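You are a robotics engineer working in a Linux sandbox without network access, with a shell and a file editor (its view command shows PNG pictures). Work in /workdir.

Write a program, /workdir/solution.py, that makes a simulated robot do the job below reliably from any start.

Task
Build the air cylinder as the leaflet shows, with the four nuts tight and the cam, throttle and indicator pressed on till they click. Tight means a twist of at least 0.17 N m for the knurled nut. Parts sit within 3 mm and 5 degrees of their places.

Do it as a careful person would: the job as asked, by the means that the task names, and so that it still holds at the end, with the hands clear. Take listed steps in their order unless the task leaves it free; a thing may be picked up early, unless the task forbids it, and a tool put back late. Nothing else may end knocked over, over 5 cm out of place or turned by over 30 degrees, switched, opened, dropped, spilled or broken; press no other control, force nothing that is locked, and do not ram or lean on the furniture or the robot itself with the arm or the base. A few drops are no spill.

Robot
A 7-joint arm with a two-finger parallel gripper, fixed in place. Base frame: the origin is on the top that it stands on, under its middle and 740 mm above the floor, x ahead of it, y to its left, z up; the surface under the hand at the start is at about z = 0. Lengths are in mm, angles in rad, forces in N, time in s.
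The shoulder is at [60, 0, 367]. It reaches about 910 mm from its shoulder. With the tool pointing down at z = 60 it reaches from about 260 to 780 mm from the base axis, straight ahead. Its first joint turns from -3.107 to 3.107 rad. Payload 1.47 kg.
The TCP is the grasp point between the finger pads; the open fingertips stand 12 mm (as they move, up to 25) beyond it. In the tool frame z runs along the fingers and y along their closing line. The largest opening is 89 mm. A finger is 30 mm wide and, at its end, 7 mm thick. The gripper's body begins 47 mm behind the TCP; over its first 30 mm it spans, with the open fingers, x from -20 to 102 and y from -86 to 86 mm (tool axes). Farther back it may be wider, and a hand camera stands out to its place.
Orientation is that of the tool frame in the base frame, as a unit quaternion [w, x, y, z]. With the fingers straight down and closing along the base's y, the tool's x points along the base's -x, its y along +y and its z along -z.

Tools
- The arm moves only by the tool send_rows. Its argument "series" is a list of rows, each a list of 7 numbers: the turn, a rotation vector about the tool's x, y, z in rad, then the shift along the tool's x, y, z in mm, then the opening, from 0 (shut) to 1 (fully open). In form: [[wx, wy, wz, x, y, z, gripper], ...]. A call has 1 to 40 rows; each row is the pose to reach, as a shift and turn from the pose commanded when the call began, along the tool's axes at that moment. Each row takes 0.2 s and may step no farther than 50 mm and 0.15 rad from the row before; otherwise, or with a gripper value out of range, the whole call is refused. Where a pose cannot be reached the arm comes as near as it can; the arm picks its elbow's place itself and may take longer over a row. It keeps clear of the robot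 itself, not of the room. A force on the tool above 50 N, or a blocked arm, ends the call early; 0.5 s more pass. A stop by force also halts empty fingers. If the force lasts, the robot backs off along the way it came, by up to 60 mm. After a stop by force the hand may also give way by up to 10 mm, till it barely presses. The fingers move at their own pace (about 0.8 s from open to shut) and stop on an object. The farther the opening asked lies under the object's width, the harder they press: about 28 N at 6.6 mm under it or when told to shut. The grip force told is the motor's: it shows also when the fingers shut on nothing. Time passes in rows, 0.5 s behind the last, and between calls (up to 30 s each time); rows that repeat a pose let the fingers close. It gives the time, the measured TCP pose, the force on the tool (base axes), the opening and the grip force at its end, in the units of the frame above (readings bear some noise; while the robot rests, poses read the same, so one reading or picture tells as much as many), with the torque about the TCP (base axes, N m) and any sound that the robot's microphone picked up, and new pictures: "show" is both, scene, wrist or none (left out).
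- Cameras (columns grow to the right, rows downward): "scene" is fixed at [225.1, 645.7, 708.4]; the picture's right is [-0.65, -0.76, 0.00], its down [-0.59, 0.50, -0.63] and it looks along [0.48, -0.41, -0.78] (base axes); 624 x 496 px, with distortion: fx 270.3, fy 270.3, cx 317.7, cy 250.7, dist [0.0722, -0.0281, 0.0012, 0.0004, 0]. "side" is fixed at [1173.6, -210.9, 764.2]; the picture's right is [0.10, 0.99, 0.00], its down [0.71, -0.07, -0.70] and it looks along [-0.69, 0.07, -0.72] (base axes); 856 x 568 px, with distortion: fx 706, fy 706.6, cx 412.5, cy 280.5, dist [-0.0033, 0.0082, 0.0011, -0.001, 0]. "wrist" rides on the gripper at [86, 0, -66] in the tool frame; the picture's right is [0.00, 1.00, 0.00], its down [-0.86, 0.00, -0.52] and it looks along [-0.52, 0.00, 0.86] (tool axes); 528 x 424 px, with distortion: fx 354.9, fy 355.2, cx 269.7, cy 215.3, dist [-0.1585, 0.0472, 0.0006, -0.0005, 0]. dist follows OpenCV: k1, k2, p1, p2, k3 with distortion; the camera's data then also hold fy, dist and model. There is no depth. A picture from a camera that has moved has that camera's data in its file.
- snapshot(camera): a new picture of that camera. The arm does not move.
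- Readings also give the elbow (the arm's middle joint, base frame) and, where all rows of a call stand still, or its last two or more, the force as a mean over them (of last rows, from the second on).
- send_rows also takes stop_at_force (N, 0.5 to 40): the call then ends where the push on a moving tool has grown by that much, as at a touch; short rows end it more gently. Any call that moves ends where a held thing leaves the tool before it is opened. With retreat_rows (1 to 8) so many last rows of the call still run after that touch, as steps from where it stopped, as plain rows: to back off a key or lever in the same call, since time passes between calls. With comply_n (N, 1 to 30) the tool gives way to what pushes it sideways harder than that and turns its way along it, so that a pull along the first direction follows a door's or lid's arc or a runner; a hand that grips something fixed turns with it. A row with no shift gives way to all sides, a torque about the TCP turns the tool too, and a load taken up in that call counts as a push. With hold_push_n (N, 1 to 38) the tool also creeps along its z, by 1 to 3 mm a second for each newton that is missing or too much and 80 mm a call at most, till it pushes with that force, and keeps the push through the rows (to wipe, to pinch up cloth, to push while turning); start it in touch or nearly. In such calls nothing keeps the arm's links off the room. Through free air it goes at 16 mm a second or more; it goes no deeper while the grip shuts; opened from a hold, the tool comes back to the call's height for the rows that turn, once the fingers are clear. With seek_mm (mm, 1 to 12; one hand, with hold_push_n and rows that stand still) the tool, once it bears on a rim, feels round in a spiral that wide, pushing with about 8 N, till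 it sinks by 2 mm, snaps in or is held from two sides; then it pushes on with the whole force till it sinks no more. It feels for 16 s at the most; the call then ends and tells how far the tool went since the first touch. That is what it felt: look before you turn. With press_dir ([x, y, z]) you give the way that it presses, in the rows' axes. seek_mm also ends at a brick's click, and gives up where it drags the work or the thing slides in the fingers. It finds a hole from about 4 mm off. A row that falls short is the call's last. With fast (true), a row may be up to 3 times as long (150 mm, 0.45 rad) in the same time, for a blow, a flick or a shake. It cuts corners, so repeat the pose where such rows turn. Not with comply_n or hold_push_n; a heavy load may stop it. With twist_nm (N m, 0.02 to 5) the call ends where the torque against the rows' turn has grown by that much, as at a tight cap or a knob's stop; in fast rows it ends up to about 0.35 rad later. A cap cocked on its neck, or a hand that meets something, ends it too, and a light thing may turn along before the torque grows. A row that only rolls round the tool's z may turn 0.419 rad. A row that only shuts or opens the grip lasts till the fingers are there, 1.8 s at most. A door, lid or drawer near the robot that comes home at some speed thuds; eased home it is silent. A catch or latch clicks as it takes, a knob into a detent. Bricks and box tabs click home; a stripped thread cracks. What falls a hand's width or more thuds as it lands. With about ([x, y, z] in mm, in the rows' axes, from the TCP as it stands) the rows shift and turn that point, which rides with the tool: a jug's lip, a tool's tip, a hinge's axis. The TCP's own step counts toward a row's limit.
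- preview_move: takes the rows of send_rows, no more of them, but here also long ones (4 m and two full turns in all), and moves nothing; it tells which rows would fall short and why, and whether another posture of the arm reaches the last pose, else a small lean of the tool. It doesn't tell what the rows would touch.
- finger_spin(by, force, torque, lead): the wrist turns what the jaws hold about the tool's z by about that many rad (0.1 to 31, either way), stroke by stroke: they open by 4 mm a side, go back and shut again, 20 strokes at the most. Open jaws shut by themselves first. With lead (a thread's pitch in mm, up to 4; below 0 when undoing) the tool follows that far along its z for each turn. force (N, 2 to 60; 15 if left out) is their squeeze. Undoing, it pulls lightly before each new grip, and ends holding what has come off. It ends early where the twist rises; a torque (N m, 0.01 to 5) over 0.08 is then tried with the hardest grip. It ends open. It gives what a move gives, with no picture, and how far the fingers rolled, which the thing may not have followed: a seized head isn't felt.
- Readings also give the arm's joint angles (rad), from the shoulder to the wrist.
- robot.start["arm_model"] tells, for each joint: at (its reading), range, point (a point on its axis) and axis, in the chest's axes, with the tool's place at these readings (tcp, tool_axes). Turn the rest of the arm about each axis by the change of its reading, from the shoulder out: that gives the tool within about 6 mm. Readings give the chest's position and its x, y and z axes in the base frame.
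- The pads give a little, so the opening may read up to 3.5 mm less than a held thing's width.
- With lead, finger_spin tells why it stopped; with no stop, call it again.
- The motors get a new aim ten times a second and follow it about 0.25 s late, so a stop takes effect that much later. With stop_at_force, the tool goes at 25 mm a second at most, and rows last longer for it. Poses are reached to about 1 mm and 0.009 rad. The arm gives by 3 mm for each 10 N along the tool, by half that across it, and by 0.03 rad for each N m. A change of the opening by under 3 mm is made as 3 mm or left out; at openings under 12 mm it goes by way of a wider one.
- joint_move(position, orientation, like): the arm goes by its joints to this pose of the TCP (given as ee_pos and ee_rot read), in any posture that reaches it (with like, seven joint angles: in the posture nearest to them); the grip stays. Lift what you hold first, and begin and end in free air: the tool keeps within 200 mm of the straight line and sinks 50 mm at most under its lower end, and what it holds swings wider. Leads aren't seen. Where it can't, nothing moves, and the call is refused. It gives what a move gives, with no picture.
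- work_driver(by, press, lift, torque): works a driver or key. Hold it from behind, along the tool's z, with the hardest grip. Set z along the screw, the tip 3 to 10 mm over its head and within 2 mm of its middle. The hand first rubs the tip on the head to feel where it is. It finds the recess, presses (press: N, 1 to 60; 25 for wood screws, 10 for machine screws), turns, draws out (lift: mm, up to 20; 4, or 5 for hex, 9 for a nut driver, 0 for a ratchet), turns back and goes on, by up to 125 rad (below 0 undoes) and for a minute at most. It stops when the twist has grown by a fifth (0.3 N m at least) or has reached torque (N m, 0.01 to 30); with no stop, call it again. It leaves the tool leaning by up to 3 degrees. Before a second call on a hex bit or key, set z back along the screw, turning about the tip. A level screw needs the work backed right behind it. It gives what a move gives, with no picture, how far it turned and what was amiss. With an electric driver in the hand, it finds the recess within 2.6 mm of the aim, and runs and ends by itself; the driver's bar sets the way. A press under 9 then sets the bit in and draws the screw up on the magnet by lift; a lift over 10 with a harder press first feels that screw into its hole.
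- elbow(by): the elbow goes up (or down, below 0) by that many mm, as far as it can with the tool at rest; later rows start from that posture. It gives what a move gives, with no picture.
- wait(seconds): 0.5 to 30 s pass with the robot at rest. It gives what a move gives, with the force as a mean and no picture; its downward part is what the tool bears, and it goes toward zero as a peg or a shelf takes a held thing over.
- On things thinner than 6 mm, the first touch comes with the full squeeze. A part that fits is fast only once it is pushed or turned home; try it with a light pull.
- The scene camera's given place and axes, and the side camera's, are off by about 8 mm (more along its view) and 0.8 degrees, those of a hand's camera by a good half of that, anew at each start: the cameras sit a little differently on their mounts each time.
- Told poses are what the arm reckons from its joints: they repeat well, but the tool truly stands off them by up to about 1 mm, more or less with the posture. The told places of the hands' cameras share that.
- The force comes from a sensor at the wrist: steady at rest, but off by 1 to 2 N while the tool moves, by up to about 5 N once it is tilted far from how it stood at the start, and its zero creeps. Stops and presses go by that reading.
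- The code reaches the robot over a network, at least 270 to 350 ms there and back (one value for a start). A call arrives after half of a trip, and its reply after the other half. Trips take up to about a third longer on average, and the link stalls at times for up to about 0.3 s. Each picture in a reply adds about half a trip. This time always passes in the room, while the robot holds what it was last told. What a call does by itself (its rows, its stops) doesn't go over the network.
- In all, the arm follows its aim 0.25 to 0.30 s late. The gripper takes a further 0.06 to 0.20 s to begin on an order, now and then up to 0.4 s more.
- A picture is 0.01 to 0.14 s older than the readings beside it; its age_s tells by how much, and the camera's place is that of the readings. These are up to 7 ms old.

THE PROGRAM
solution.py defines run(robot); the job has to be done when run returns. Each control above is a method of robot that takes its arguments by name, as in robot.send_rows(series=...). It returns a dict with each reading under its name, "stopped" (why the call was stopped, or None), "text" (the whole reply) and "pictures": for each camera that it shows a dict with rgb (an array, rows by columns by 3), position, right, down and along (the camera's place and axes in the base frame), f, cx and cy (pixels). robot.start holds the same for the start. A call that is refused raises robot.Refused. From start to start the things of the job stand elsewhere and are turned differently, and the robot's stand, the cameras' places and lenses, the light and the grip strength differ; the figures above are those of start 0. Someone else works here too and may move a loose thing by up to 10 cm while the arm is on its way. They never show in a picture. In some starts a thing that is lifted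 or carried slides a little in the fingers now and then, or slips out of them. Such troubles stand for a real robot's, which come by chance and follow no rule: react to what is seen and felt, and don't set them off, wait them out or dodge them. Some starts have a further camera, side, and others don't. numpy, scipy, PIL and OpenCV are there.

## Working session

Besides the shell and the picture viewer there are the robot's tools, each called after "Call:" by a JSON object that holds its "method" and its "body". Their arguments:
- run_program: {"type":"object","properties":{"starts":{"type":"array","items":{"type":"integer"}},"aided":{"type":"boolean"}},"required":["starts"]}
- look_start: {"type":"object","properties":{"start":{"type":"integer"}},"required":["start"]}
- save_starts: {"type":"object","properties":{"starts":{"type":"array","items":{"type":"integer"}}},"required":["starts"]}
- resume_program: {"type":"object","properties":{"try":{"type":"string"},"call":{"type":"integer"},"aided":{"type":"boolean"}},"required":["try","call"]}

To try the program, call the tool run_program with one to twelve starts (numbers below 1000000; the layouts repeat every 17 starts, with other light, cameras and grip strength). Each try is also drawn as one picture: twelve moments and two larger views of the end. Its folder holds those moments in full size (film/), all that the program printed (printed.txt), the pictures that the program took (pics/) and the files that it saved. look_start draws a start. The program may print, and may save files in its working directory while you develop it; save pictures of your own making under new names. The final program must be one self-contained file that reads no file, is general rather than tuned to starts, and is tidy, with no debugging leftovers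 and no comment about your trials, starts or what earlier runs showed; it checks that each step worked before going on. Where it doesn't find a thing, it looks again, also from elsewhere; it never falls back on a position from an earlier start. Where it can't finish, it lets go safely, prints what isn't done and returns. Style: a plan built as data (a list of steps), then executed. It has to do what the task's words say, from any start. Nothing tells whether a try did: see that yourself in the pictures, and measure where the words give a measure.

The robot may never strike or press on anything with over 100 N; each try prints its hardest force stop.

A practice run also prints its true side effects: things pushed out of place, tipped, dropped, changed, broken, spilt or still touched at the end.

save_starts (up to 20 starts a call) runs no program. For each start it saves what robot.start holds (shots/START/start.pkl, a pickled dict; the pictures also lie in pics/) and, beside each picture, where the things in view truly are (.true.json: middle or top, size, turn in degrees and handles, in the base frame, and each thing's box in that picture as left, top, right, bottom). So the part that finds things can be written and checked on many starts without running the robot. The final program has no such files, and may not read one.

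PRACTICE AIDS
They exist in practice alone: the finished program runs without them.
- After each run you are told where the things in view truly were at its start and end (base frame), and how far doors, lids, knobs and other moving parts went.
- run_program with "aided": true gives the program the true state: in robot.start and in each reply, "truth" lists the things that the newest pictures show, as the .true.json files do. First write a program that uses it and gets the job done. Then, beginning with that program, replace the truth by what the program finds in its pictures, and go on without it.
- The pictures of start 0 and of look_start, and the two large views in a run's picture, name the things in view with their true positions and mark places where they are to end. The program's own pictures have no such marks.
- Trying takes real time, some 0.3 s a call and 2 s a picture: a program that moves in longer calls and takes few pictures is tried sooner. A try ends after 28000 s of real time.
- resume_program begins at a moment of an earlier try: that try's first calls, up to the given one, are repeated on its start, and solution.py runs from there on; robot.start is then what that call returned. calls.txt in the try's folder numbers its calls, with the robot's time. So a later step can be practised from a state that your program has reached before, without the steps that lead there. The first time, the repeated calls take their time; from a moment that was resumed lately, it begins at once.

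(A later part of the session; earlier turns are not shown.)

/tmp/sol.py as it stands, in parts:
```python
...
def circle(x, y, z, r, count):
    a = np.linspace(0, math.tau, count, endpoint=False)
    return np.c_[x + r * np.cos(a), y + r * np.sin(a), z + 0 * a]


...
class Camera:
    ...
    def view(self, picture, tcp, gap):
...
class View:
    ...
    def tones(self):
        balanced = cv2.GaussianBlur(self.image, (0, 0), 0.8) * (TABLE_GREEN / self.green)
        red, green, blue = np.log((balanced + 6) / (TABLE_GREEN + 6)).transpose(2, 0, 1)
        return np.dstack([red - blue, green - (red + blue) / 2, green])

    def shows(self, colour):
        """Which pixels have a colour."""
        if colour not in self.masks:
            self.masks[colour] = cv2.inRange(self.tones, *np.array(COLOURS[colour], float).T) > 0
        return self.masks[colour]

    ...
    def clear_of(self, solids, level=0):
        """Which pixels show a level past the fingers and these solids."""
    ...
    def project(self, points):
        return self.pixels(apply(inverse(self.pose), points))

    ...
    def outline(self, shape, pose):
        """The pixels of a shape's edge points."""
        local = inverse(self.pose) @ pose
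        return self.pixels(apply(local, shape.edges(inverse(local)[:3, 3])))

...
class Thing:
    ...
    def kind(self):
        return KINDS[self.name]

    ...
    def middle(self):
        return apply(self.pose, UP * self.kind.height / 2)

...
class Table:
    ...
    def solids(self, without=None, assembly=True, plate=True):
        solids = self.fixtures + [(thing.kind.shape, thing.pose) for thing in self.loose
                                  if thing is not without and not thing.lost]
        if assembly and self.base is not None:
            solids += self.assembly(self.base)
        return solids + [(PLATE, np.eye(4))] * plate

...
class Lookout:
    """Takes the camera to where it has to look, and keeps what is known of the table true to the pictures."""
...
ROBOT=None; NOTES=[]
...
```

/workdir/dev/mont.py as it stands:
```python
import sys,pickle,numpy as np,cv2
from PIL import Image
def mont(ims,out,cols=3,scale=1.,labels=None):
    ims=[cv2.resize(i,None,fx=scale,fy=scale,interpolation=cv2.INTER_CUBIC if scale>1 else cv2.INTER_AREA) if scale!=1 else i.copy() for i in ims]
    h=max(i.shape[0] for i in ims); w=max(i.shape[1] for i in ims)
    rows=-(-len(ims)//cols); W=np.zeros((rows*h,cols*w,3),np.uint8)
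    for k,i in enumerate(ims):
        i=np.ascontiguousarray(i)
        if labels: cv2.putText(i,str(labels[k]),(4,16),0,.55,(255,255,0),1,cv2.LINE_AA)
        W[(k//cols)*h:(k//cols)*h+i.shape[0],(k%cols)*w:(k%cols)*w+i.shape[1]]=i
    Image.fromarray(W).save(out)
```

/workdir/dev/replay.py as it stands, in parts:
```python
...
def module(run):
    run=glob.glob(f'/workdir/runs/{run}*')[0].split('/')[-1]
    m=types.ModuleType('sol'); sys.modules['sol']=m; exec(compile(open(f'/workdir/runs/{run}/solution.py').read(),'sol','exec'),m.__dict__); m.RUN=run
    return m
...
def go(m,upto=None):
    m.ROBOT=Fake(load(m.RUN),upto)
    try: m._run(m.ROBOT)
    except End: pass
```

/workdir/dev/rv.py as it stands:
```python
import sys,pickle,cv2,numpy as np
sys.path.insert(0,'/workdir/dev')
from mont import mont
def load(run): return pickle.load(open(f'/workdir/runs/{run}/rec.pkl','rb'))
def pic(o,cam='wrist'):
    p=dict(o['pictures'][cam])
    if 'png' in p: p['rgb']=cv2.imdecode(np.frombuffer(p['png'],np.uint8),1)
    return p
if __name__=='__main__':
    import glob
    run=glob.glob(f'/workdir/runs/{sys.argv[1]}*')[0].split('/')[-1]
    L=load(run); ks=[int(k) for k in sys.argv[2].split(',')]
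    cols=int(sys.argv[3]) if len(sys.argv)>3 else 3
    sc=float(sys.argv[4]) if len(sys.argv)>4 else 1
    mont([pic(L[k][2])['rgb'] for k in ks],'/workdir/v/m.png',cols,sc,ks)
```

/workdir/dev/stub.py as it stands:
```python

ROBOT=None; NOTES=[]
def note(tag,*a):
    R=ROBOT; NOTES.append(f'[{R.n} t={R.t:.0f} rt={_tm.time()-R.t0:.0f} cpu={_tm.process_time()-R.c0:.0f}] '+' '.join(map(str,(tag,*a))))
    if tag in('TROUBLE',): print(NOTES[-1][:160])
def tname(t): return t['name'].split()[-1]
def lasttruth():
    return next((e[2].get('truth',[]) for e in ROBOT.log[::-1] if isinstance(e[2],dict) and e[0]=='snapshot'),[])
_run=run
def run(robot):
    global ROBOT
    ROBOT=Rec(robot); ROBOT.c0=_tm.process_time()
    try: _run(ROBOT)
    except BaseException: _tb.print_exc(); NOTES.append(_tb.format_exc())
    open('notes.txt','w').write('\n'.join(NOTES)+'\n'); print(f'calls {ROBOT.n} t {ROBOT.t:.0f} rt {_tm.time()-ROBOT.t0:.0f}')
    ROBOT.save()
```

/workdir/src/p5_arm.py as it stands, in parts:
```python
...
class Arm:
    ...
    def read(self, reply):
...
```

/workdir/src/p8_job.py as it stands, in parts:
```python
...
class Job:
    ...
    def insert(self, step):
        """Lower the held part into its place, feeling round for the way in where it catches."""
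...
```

```bash
cd /workdir && cat > dev/t33.py <<'E'
"""pictures and colour masks at spot calls:  RUN:call,call ..."""
exec(open('/workdir/dev/replay.py').read())
import cv2,pickle
run,calls=sys.argv[1].split(':'); want=[int(c) for c in calls.split(',')]
m=module(run); old=m.Lookout.coverage; out=[]
def hook(self,view,thing,pose):
    r=old(self,view,thing,pose)
    if m.ROBOT.n in want and (len(sys.argv)<3 or thing.name==sys.argv[2]):
        im=view.image.astype(np.uint8).copy(); mk=im.copy()
        for c,col in zip(dict.fromkeys(filter(None,thing.kind.colours)),((255,0,255),(255,255,0))): mk[view.shows(c)]=col
        mk[~view.clear_of(self.table.solids(without=thing))]//=2
        for u,v in view.outline(thing.kind.shape,pose).round().astype(int): cv2.circle(mk,(u,v),0,(255,0,0),1)
        u,v=view.project(thing.middle[None])[0].astype(int); u=np.clip(u,90,im.shape[1]-90); v=np.clip(v,90,im.shape[0]-90)
        out.extend(cv2.resize(x[v-90:v+90,u-90:u+90],None,fx=2,fy=2) for x in (im,mk))
        uu,vv=view.project(thing.middle[None])[0].astype(int); print(m.ROBOT.n,thing.name,r,'green',view.green,'tone',view.tones[min(vv,im.shape[0]-1),min(uu,im.shape[1]-1)],im[min(vv,im.shape[0]-1),min(uu,im.shape[1]-1)])
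    return r
m.Lookout.coverage=hook; go(m,max(want)+1); pickle.dump(out,open(f'/tmp/m_{run}.pkl','wb'))
E
(python dev/t33.py 024_start206:377,391 bush & python dev/t33.py 024_start217:471,481,495 indicator; wait); python - <<'E'
import sys,pickle; sys.path.insert(0,'/workdir/dev')
from rv import mont
ims=sum([pickle.load(open(f'/tmp/m_024_start{s}.pkl','rb')) for s in (206,217)],[]); mont(ims,'/workdir/v/m.png',4,1,list(range(len(ims))))
E
```

```text
377 bush 0.25336927223719674 green [122.56 148.   129.82] tone [ 0.31 -0.18 -0.49] [87 70 61]
391 bush 0.4489262913522925 green [119.24 144.   126.31] tone [ 0.19 -0.13 -0.88] [57 53 48]
471 indicator 0.24969400244798043 green [132.7  166.   136.73] tone [-0.12  0.02 -0.13] [108 143 122]
481 indicator 0.2 green [ 95.13 119.    98.02] tone [0.12 0.17 0.12] [ 96 134  87]
495 indicator 0.6066780901686992 green [129.5  162.   133.44] tone [-0.7   0.21 -0.42] [ 40 100  95]
```

View /workdir/v/m.png

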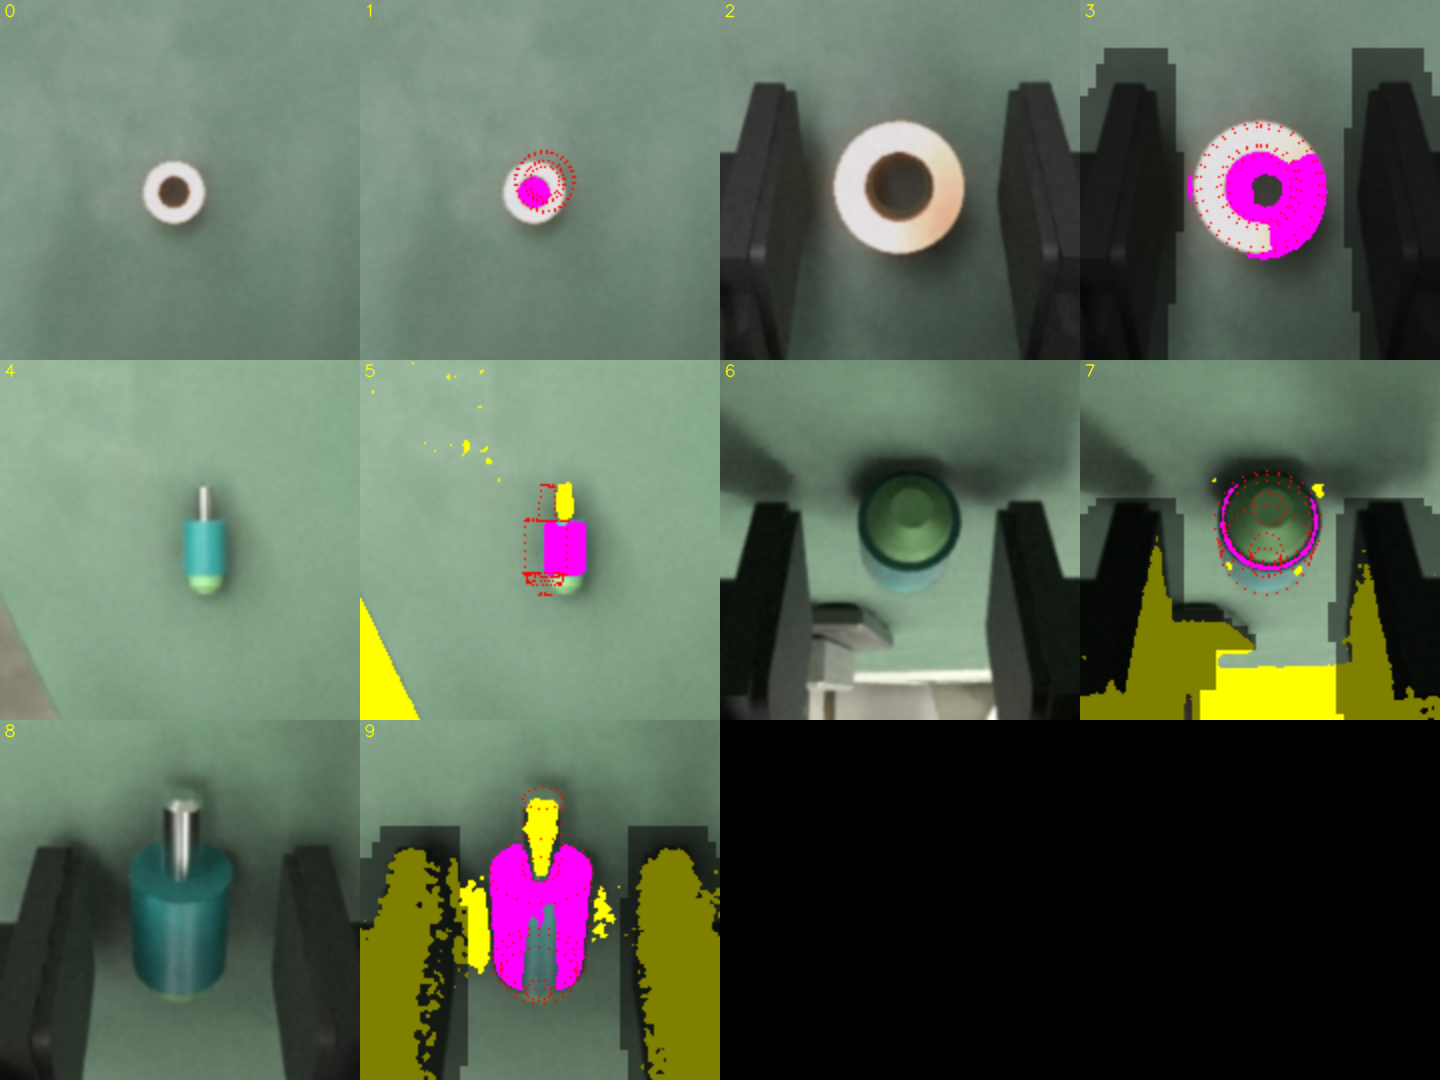

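```bash
cd /workdir && ls && cat mk.sh && wc -l src/*
```

```text
cache
dev
mk.sh
pics
runs
shots
solution.py
src
src_018
start0
tab.py
v
#!/bin/sh
# dev build: sources + recorder + extras;   "final": sources without DEV lines
if [ "$1" = final ]; then cat src/p[1-8]*.py | grep -v '# DEV$' > /tmp/sol.py
else cat src/p[1-8]*.py dev/h_rec.py dev/stub.py "$@" > /tmp/sol.py; fi
cp /tmp/sol.py solution.py; python -c "import solution"
  117 src/p1_geom.py
  176 src/p2_shape.py
  181 src/p3_view.py
  273 src/p4_find.py
  153 src/p5_arm.py
  348 src/p6_plan.py
  240 src/p7_look.py
  391 src/p8_job.py
 1879 total
```

```bash
cd /workdir && cat src/p1_geom.py src/p2_shape.py src/p3_view.py
```

```text
"""Builds the air cylinder of the leaflet, guided by the wrist camera and the force sensor.

Lengths are in mm, angles in rad, forces in N and twists in N m. A pose is a 4 x 4 matrix in the
robot's base frame. A part's own frame has its origin in the middle of its foot and z along its axis.
"""
import contextlib
import functools
import itertools
import math
from dataclasses import dataclass, field, replace

import cv2
import numpy as np
from scipy.optimize import least_squares
from scipy.spatial.transform import Rotation

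# ---------------------------------------------------------------- poses

UP = np.array([0.0, 0.0, 1.0])
QUARTER = math.pi / 2


def unit(v):
    v = np.asarray(v, float)
    return v / np.linalg.norm(v)


def wrap(angle):
    return (angle + math.pi) % math.tau - math.pi


def heading(v):
    return math.atan2(v[1], v[0])


def toward(angle):
    return np.array([math.cos(angle), math.sin(angle), 0.0])


def apart(a, b):
    """The level distance between two points."""
    return math.hypot(a[0] - b[0], a[1] - b[1])


def frame(at=(0, 0, 0), turn=(0, 0, 0)):
    """A pose from a place and a rotation vector or matrix."""
    pose = np.eye(4)
    turn = np.array(turn, float)
    pose[:3, :3] = turn if turn.ndim == 2 else cv2.Rodrigues(turn)[0]
    pose[:3, 3] = at
    return pose


def twist(x):
    return frame(x[:3], x[3:6])


def planar(x, y, yaw=0.0, z=0.0):
    return frame((x, y, z), (0, 0, yaw))


def flat(pose):
    """The pose on the table that is nearest to a pose."""
    return planar(*pose[:2, 3], heading(pose[:3, 0]))


def inverse(pose):
    back = pose[:3, :3].T
    return frame(-back @ pose[:3, 3], back)


def apply(pose, points):
    return np.asarray(points, float) @ pose[:3, :3].T + pose[:3, 3]


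def rotvec(pose):
    return Rotation.from_matrix(pose[:3, :3]).as_rotvec()


def squared_up(columns):
    return Rotation.from_matrix(np.column_stack(columns)).as_matrix()


def shifted(pose, by):
    return frame(by) @ pose


def raised(pose, by):
    return shifted(pose, UP * by)


def blend(a, b, share):
    step = inverse(a) @ b
    return a @ frame(step[:3, 3] * share, rotvec(step) * share)


def alike(a, b, shift=15, turn=0.25):
    step = inverse(a) @ b
    return np.linalg.norm(step[:3, 3]) < shift and np.linalg.norm(rotvec(step)) < turn


def tilt_of(pose):
    return math.acos(np.clip(pose[2, 2], -1, 1))


def hand_pose(at, yaw, pitch=0.0):
    """Fingers down, camera side towards yaw; a positive pitch raises the camera side."""
    x = toward(yaw) * math.cos(pitch) + UP * math.sin(pitch)
    z = toward(yaw) * math.sin(pitch) - UP * math.cos(pitch)
    return frame(at, np.column_stack([x, np.cross(z, x), z]))


def yaw_and_pitch(pose):
    yaw = heading(pose[:3, 1]) + QUARTER
    return wrap(yaw), math.atan2(pose[:3, 2] @ toward(yaw), -pose[2, 2])


# ---------------------------------------------------------------- shapes

def circle(x, y, z, r, count):
    a = np.linspace(0, math.tau, count, endpoint=False)
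    return np.c_[x + r * np.cos(a), y + r * np.sin(a), z + 0 * a]


class Shape:
    """The edges of a thing that show in pictures, and the solids that it is made of."""

    def __init__(self, rings=(), walls=(), lines=(), cylinders=(), boxes=()):
        self.cylinders = np.reshape(cylinders, (-1, 5)).astype(float)  # x, y, z0, z1, r
        self.boxes = np.reshape(boxes, (-1, 3, 2)).astype(float)       # low and high of x, y, z
        self.hulls = [np.vstack([circle(x, y, z, r, 16) for z in (z0, z1)]) for x, y, z0, z1, r in self.cylinders]
        self.hulls += [np.array(list(itertools.product(*box))) for box in self.boxes]
        self.corners = np.vstack(self.hulls)
        points, tangents = [np.zeros((0, 3))], [np.zeros((0, 3))]
        for x, y, z, r in rings:
            points.append(circle(x, y, z, r, int(10 + 2 * r)))
            tangents.append(np.cross(UP, points[-1] - (x, y, z)) / r)
        for a, b in np.array(list(lines), float):
            count = int(3 + min(np.linalg.norm(b - a) / 5, 25))
            points.append(np.linspace(a, b, count + 2)[1:-1])
            tangents.append(np.tile(unit(b - a), (count, 1)))
        levels = [(x, y, z, r, side) for x, y, z0, z1, r in walls for side in (-1, 1)
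                  for z in np.linspace(z0, z1, int(5 + (z1 - z0) / 6))[1:-1]]
        self.levels = np.reshape(levels, (-1, 5))
        self.points = np.vstack(points)
        self.tangents = np.vstack(tangents + [np.tile(UP, (len(levels), 1))])

    def edges(self, eye):
        """Points on the edges, with the outlines of round walls as seen from eye."""
        x, y, z, r, side = self.levels.T
        dx, dy = eye[0] - x, eye[1] - y
        a = np.arctan2(dy, dx) + side * np.arccos(r / np.maximum(np.hypot(dx, dy), r))
        return np.vstack([self.points, np.c_[x + r * np.cos(a), y + r * np.sin(a), z]])

    def hides(self, eye, points, grow):
        """Which points lie behind the solids, these grown by a margin."""
        ray = points - eye
        ray[np.abs(ray) < 1e-9] = 1e-9
        hidden = np.zeros(len(points), bool)
        for x, y, z0, z1, r in self.cylinders:
            off = eye[:2] - (x, y)
            a, b = (ray[:, :2] ** 2).sum(1), ray[:, :2] @ off
            root = np.sqrt(np.maximum(b * b - a * (off @ off - (r + grow) ** 2), 0))
            ends = (np.array([[z0 - grow], [z1 + grow]]) - eye[2]) / ray[:, 2]
            hidden |= (np.maximum(np.maximum((-b - root) / a, ends.min(0)), 0)
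                       < np.minimum(np.minimum((root - b) / a, ends.max(0)), 1))
        for box in self.boxes:
            ends = ((box + (-grow, grow)).T - eye)[:, None] / ray
            hidden |= np.maximum(ends.min(0).max(1), 0) < np.minimum(ends.max(0).min(1), 1)
        return hidden


def rectangle(x0, x1, y0, y1, z):
    corners = [(x0, y0, z), (x1, y0, z), (x1, y1, z), (x0, y1, z)]
    return list(zip(corners, corners[1:] + corners[:1]))


def turned(steps, rings=()):
    """A turned part from its steps (z0, z1, radius) and further rings (z, radius)."""
    rings = [(z, r) for z0, z1, r in steps for z in (z0, z1)] + list(rings)
    steps = [(0, 0, *step) for step in steps]
    return Shape(rings=[(0, 0, z, r) for z, r in rings], walls=steps, cylinders=steps)


# In the frame of the cylinder's base, z is the cylinder's axis and the ports lie towards -y.
AXIS = (0, 0)
RODS = [(-28, 28), (28, -28), (28, 28), (-28, -28)]
THROTTLE_PORT, INDICATOR_PORT = (-22, -62), (22, -62)
PORTS = [THROTTLE_PORT, INDICATOR_PORT]
BLOCK_TOP, PORT_TOP, ROD_TOP = 29, 46, 126

BASE = Shape(
    rings=[(*port, PORT_TOP, 8) for port in PORTS] + [(*rod, ROD_TOP, 2.2) for rod in RODS]
    + [(*THROTTLE_PORT, PORT_TOP, 4.8), (*INDICATOR_PORT, PORT_TOP, 3.8), (*AXIS, 32.6, 19.3)],
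    walls=[(*rod, BLOCK_TOP, 113, 2.7) for rod in RODS] + [(*port, BLOCK_TOP, 41, 8.5) for port in PORTS],
    lines=rectangle(-54.5, 54.5, -84.5, 54.5, 7.6) + rectangle(-38, 38, -78, 38, 27.8),
    cylinders=[(*rod, BLOCK_TOP, ROD_TOP, 2.8) for rod in RODS]
    + [(*port, BLOCK_TOP, PORT_TOP, 8) for port in PORTS] + [(*AXIS, BLOCK_TOP, 32.6, 19.3)],
    boxes=[(-54.5, 54.5, -84.5, 54.5, 0, 7.6), (-38, 38, -78, 38, 7.6, 27.8)])

CAP = Shape(
    rings=[(*AXIS, 35, 14), (*AXIS, 35, 8.3), (*AXIS, 19, 14)] + [(*rod, 19, 3.65) for rod in RODS],
    walls=[(*AXIS, 19, 35, 14)],
    lines=rectangle(-38, 38, -38, 38, 5) + rectangle(-38, 38, -38, 38, 19),
    cylinders=[(*AXIS, 19, 35, 14), (*AXIS, 0, 5, 19.5)], boxes=[(-38, 38, -38, 38, 5, 19)])

HOLDER = Shape(lines=rectangle(-45, 45, -16, 16, 18) + rectangle(-45, 45, -16, 16, 0),
               boxes=[(-45, 45, -16, 16, 0, 18)])

# The leaflet stands on its x axis and leans back along y, towards the wall.
LEAFLET = Shape(boxes=[(-212, 212, 15 * k, 195, 0, 30 * (k + 1)) for k in range(9)])
SHEET = Shape(lines=itertools.pairwise([(-210, 133, 265), (-210, 0, 1), (0, 0, 1), (210, 0, 1), (210, 133, 265), (-210, 133, 265)]),
              boxes=[(-200, 200, 140, 190, 0, 2)])
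WALL = Shape(boxes=[(-1500, 1500, 0, 900, 0, 900)])

# The robot and a post stand on a plate that overhangs a round pedestal.
PEDESTAL = Shape(cylinders=[(0, 0, 0, 70, 112), (60, 0, 100, 370, 62), (-105, 165, 100, 1200, 28)])
PLATE = Shape(boxes=[(-135, 135, -140, 220, 68, 100)])


@dataclass(frozen=True)
class Grip:
    station: float          # the place on the part's axis that comes between the pads
    width: float


@dataclass(frozen=True)
class Kind:
    shape: Shape
    height: float
    colours: tuple          # of the shape's solids; it is first looked for by the first
    tilts: tuple = (0,)     # of its axis, in degrees, at which it can rest: the usual first, on its side last
    grips: tuple = ()
    tips: float = None      # where the fingertips are when it is set in place from straight above
    count: int = 1

    def resting(self, at, yaw, tilt):
        """Its pose when it rests on the level of at, with its middle above at and leaning towards yaw."""
        pose = planar(0, 0, yaw) @ frame(turn=(0, tilt, 0))
        x, y, _ = apply(pose, UP * self.height / 2)
        return shifted(pose, np.subtract(at, (x, y, apply(pose, self.shape.corners)[:, 2].min())))


KINDS = {
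    "holder": Kind(HOLDER, 18, ("grey",)),
    "cap": Kind(CAP, 35, ("blue",) * 3, (0, 180, 90), (Grip(14, 76), Grip(31, 28)), 8),
    "piston": Kind(turned([(0, 16, 19.5), (16, 118, 5), (118, 126.7, 3.4)]), 128, ("yellow", None, None), (0, 89, 98.3),
                   (Grip(50, 10), Grip(75, 10), Grip(105, 10)), 92),
    "cam": Kind(turned([(0, 14, 11), (14, 23, 6)]), 23, ("red",) * 2, (0, 180, 90), (Grip(9, 22), Grip(15, 22), Grip(3, 22)), 3),
    "sleeve": Kind(turned([(0, 20, 10)], [(20, 5.7)]), 20, ("orange",), (0, 90), (Grip(11, 20), Grip(16, 20)), 7),
    "barrel": Kind(turned([(0, 70, 23.5)], [(70, 20)]), 70, ("glass",), (0, 90), (Grip(40, 47), Grip(55, 47)), 48),
    "indicator": Kind(turned([(13.2, 33.4, 8), (0, 13.2, 2.9), (33.4, 36.7, 6.5)], [(41, 2.3)]), 41,
                      ("teal", "grey", None), (90,), (Grip(27, 16),)),
    "throttle": Kind(turned([(13.5, 35.4, 8.55), (0, 13.5, 4), (40.7, 48, 5.9)]), 48, ("grey", "grey", "brass"), (90,),
                     (Grip(28, 17),)),
    "bush": Kind(turned([(14, 24, 11), (0, 14, 7.85)], [(24, 5.5)]), 24, ("bronze",) * 2, (0, 180, 77, 90),
                 (Grip(19, 22), Grip(23, 22), Grip(15, 22)), 14),
    "spring": Kind(turned([(1, 42, 17.6)], [(42, 15.6)]), 43, ("grey",), (0, 90), (Grip(24, 36),), 26),
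    "nut": Kind(turned([(5.2, 17, 10.9), (0, 5.2, 6.3)], [(17, 3.5)]), 17, ("dark",) * 2, (0, 180, 47, 90),
                (Grip(11, 22), Grip(16, 22), Grip(6.5, 22)), 7, count=4),
}

MAX_GAP = 88.9


def fingertips(gap):
    """How far the fingertips stand beyond the TCP; the jaws swing on 55 mm links."""
    return math.sqrt(55 ** 2 - (gap / 2 - 9) ** 2) - 29.8


def finger_boxes(gap, tip):
    layers = [(16, 7, 0, 40), (11, 13, 6, 45), (14, 19, 38, 55), (10, 44, 52, 80)]
    return [(-wide, wide, *sorted((side * gap / 2, side * (gap / 2 + thick))), tip - top, tip - foot)
            for wide, thick, foot, top in layers for side in (-1, 1)]


@functools.cache
def hand_points(gap, shut_to=None):
    """Points on the hand and its camera; with shut_to the fingers are as long as they get in shutting."""
    boxes = finger_boxes(gap, fingertips(gap if shut_to is None else shut_to)) + [
        (-22, 22, -55, 55, -77, -47), (-31, 31, -55, 55, -120, -77), (-41, 41, -50, 50, -160, -120),
        (-57, -30, -22, 22, -128, -78), (68, 117, -28, 28, -110, -55), (35, 80, -10, 10, -138, -95),
        (-46, 46, -46, 46, -295, -160)]
    points = []
    for box in np.reshape(boxes, (-1, 3, 2)).astype(float):
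        grid = np.array(list(itertools.product(*(np.linspace(a, b, int((b - a) / 8) + 2) for a, b in box))))
        points.append(grid[np.isin(grid[:, 0], box[0]) | (grid[:, 2] == box[2, 1])])
    return np.vstack(points)


EMPTY_HAND = np.vstack([hand_points(gap) for gap in (0, 45, MAX_GAP)])


# ---------------------------------------------------------------- pictures

TOLD_MOUNT = frame((86, 0, -66), squared_up([(0, 1, 0), (-0.8557, 0, -0.5175), (-0.5175, 0, 0.8557)]))
TABLE_GREEN = np.array([105, 128, 107], np.float32)

# A colour is a range of warmth, of greenness and of lightness, as logarithms of ratios to the table's colour.
COLOURS = {
    "table": ((-0.05, 0.05), (-0.045, 0.06), (-1.2, 0.7)),
    "glass": ((-0.3, -0.055), (-0.1, 0.08), (-0.9, 0.15)),
    "blue": ((-9, -0.45), (-0.5, 0.07), (-1.6, 1)),
    "teal": ((-9, -0.35), (0.1, 9), (-1.3, 1)),
    "red": ((0.4, 9), (-9, -0.45), (-9, 1)),
    "yellow": ((0.45, 9), (0.1, 9), (-9, 1)),
    "brass": ((0.3, 9), (-0.08, 9), (-1.5, 1)),
    "orange": ((0.75, 9), (-0.42, 0.13), (-9, 1)),
    "bronze": ((0.22, 0.9), (-0.35, 0.14), (-1.6, 1)),
    "grey": ((-0.15, 0.25), (-0.3, -0.045), (-9, 1.3)),
    "dark": ((-0.08, 0.25), (-0.3, -0.04), (-9, -0.3)),
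    "white": ((-0.15, 0.25), (-0.3, -0.08), (0.05, 1.3)),
}


class Camera:
    """What is learnt of the wrist camera: how it sits on the hand, and how it renders the table's green."""

    def __init__(self):
        self.mount = TOLD_MOUNT
        self.offsets, self.greens = [], []

    def view(self, picture, tcp, gap):
        axes = squared_up([picture["right"], picture["down"], picture["along"]])
        tool = frame(picture["position"], axes) @ inverse(TOLD_MOUNT)
        self.offsets.append(tcp - tool[:3, 3])
        samples = picture["rgb"][::4, ::4].reshape(-1, 3).astype(np.float32)
        red, green, blue = samples.T
        samples = samples[(green > 1.1 * red) & (green > 1.05 * blue) & (green > 50)]
        if len(samples) > 400 or not self.greens:
            self.greens.append(np.median(samples, axis=0) if len(samples) else TABLE_GREEN)
        cast = np.median([seen / seen[1] for seen in self.greens[:12]], axis=0)
        return View(self, picture, shifted(tool, np.median(self.offsets, axis=0)), gap, cast * self.greens[-1][1])


class View:
    """A picture of the wrist camera, with the pose of the tool that it was taken from."""

    def __init__(self, camera, picture, tool, gap, green):
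        self.camera, self.tool, self.green = camera, tool, green
        self.lens = np.array([[picture["f"], 0, picture["cx"]], [0, picture["fy"], picture["cy"]], [0, 0, 1]])
        self.dist = np.array(picture["dist"], float)
        self.image = cv2.GaussianBlur(picture["rgb"].astype(np.float32), (0, 0), 0.6)
        self.size = self.image.shape[1::-1]
        self.fingers = Shape(boxes=finger_boxes(gap, fingertips(gap)))
        self.masks = {}

    @property
    def pose(self):
        return self.tool @ self.camera.mount

    def tones(self):
        balanced = cv2.GaussianBlur(self.image, (0, 0), 0.8) * (TABLE_GREEN / self.green)
        red, green, blue = np.log((balanced + 6) / (TABLE_GREEN + 6)).transpose(2, 0, 1)
        return np.dstack([red - blue, green - (red + blue) / 2, green])

    def shows(self, colour):
        """Which pixels have a colour."""
        if colour not in self.masks:
            self.masks[colour] = cv2.inRange(self.tones, *np.array(COLOURS[colour], float).T) > 0
        return self.masks[colour]

    def glare(self):
        """Which pixels are too bright to tell their colour."""
        return self.image.max(2) > 248

    def clear_of(self, solids, level=0):
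        """Which pixels show a level past the fingers and these solids."""
        grid = np.dstack(np.meshgrid(*(np.arange(1.5, count, 4) for count in self.size)))
        eye, points = self.pose[:3, 3], self.onto(grid, level + 4)
        hidden = np.zeros(len(points), bool)
        for shape, pose in [(self.fingers, self.tool), *solids]:
            key = shape, pose.tobytes(), eye.tobytes(), level
            if key not in self.masks:
                self.masks[key] = shape.hides(apply(inverse(pose), eye), apply(inverse(pose), points), 2.5)
            hidden |= self.masks[key]
        return cv2.resize(hidden.reshape(grid.shape[:2]).view(np.uint8), self.size, interpolation=cv2.INTER_NEAREST) == 0

    def pixels(self, points):
        """Where points in the camera's frame show."""
        x, y = (points[:, :2] / np.maximum(points[:, 2:], 1)).T
        k1, k2, p1, p2, k3 = self.dist
        r = np.minimum(x * x + y * y, 2)
        gain = 1 + r * (k1 + r * (k2 + r * k3))
        return np.c_[x * gain + 2 * p1 * x * y + p2 * (r + 2 * x * x),
                     y * gain + 2 * p2 * x * y + p1 * (r + 2 * y * y)] @ self.lens[:2, :2] + self.lens[:2, 2]

    def project(self, points):
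        return self.pixels(apply(inverse(self.pose), points))

    def scale(self, point):
        """Pixels to the millimetre at a point."""
        return self.lens[0, 0] / np.linalg.norm(point - self.pose[:3, 3])

    def sees(self, points):
        """Which points are in the picture and not behind a finger."""
        local = apply(inverse(self.pose), points)
        u, v = self.pixels(local).T
        columns, rows = self.size
        return ((local[:, 2] > 20) & (u > 3) & (u < columns - 4) & (v > 3) & (v < rows - 4)
                & ~self.fingers.hides(self.camera.mount[:3, 3], apply(self.camera.mount, local), 0.7))

    def onto(self, pixels, z):
        """Where the rays through these pixels meet the level z."""
        flat = cv2.undistortPoints(np.reshape(pixels, (-1, 1, 2)).astype(float), self.lens, self.dist)[:, 0]
        rays, eye = np.c_[flat, np.ones(len(flat))] @ self.pose[:3, :3].T, self.pose[:3, 3]
        return eye + rays * ((z - eye[2]) / np.minimum(rays[:, 2], -0.05))[:, None]

    def outline(self, shape, pose):
        """The pixels of a shape's edge points."""
        local = inverse(self.pose) @ pose
        return self.pixels(apply(local, shape.edges(inverse(local)[:3, 3])))

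    def find_edges(self, shape, pose, reach, others=()):
        """Look across each edge of a shape for the nearest strong change of colour."""
        eye = self.pose[:3, 3]
        own_eye = apply(inverse(pose), eye)
        own = shape.edges(own_eye)
        points = apply(pose, own)
        seen = self.sees(points) & ~shape.hides(own_eye, own, -0.3)
        for other, place in others:
            seen &= ~other.hides(apply(inverse(place), eye), apply(inverse(place), points), 0.3)
        at = self.project(points)
        along = self.project(apply(pose, own + 0.1 * shape.tangents)) - at
        along /= np.linalg.norm(along, axis=1, keepdims=True) + 1e-9
        across = along[:, ::-1] * (1, -1)
        steps = np.arange(-reach - 1, reach + 1.01, 0.25)
        grid = at[:, None] + across[:, None] * steps[:, None]
        profile = np.mean([cv2.remap(self.image, (grid + k * along[:, None]).astype(np.float32), None,
                                     cv2.INTER_CUBIC, borderMode=cv2.BORDER_REPLICATE) for k in (-1, 0, 1)], 0)
        slope = np.linalg.norm(profile[:, 4:] - profile[:, :-4], axis=2)
        before, here, after, steps = slope[:, :-2], slope[:, 1:-1], slope[:, 2:], steps[3:-3]
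        merit = here * ((here >= before) & (here > after)) * np.exp(-(steps / reach) ** 2)
        best = np.arange(len(at)), merit.argmax(1)
        bend = np.minimum(before[best] - 2 * here[best] + after[best], -1e-6)
        offset = steps[best[1]] + np.clip(0.125 * (before[best] - after[best]) / bend, -0.25, 0.25)
        weight = seen * (merit[best] > 0) * np.clip((here[best] - 2.5) / 8, 0, 1)
        return at + across * offset[:, None], across, weight, seen


@dataclass
class Fit:
    x: np.ndarray
    match: float            # share of the visible edge points that lie on an edge of the picture
    count: int              # visible edge points


def fit(sightings, guess, spread, reaches=(6, 4, 2.5, 1.5), others=()):
    """Adjust x till the shapes of sightings(x), each (view, shape, pose), lie on the pictures' edges."""
    x = guess = np.array(guess, float)
    stiffness = np.diag(0.25 / np.square(spread))
    nudges = np.diag(np.minimum(spread, 1) * 1e-3)
    for reach in reaches:
        found = [view.find_edges(shape, pose, reach, others) for view, shape, pose in sightings(x)]
        target, across, weight, seen = (np.concatenate(column) for column in zip(*found))

        def misses(at):
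            drawn = np.vstack([view.outline(shape, pose) for view, shape, pose in sightings(at)])
            return ((drawn - target) * across).sum(1)

        miss = misses(x)
        slopes = np.column_stack([(misses(x + nudge) - miss) / nudge.sum() for nudge in nudges])
        step = np.zeros(len(x))
        for scale in np.maximum(0.6 * reach * 0.8 ** np.arange(10), 0.4):
            trust = weight / (1 + ((miss + slopes @ step) / scale) ** 2) ** 2
            step = -np.linalg.solve(slopes.T @ (slopes * trust[:, None]) + stiffness,
                                    slopes.T @ (trust * miss) + stiffness @ (x - guess))
        x = x + step
    close = np.abs(miss + slopes @ step) < 0.7
    return Fit(x, float((weight * close).sum() / max(seen.sum(), 1)), int(seen.sum()))
```

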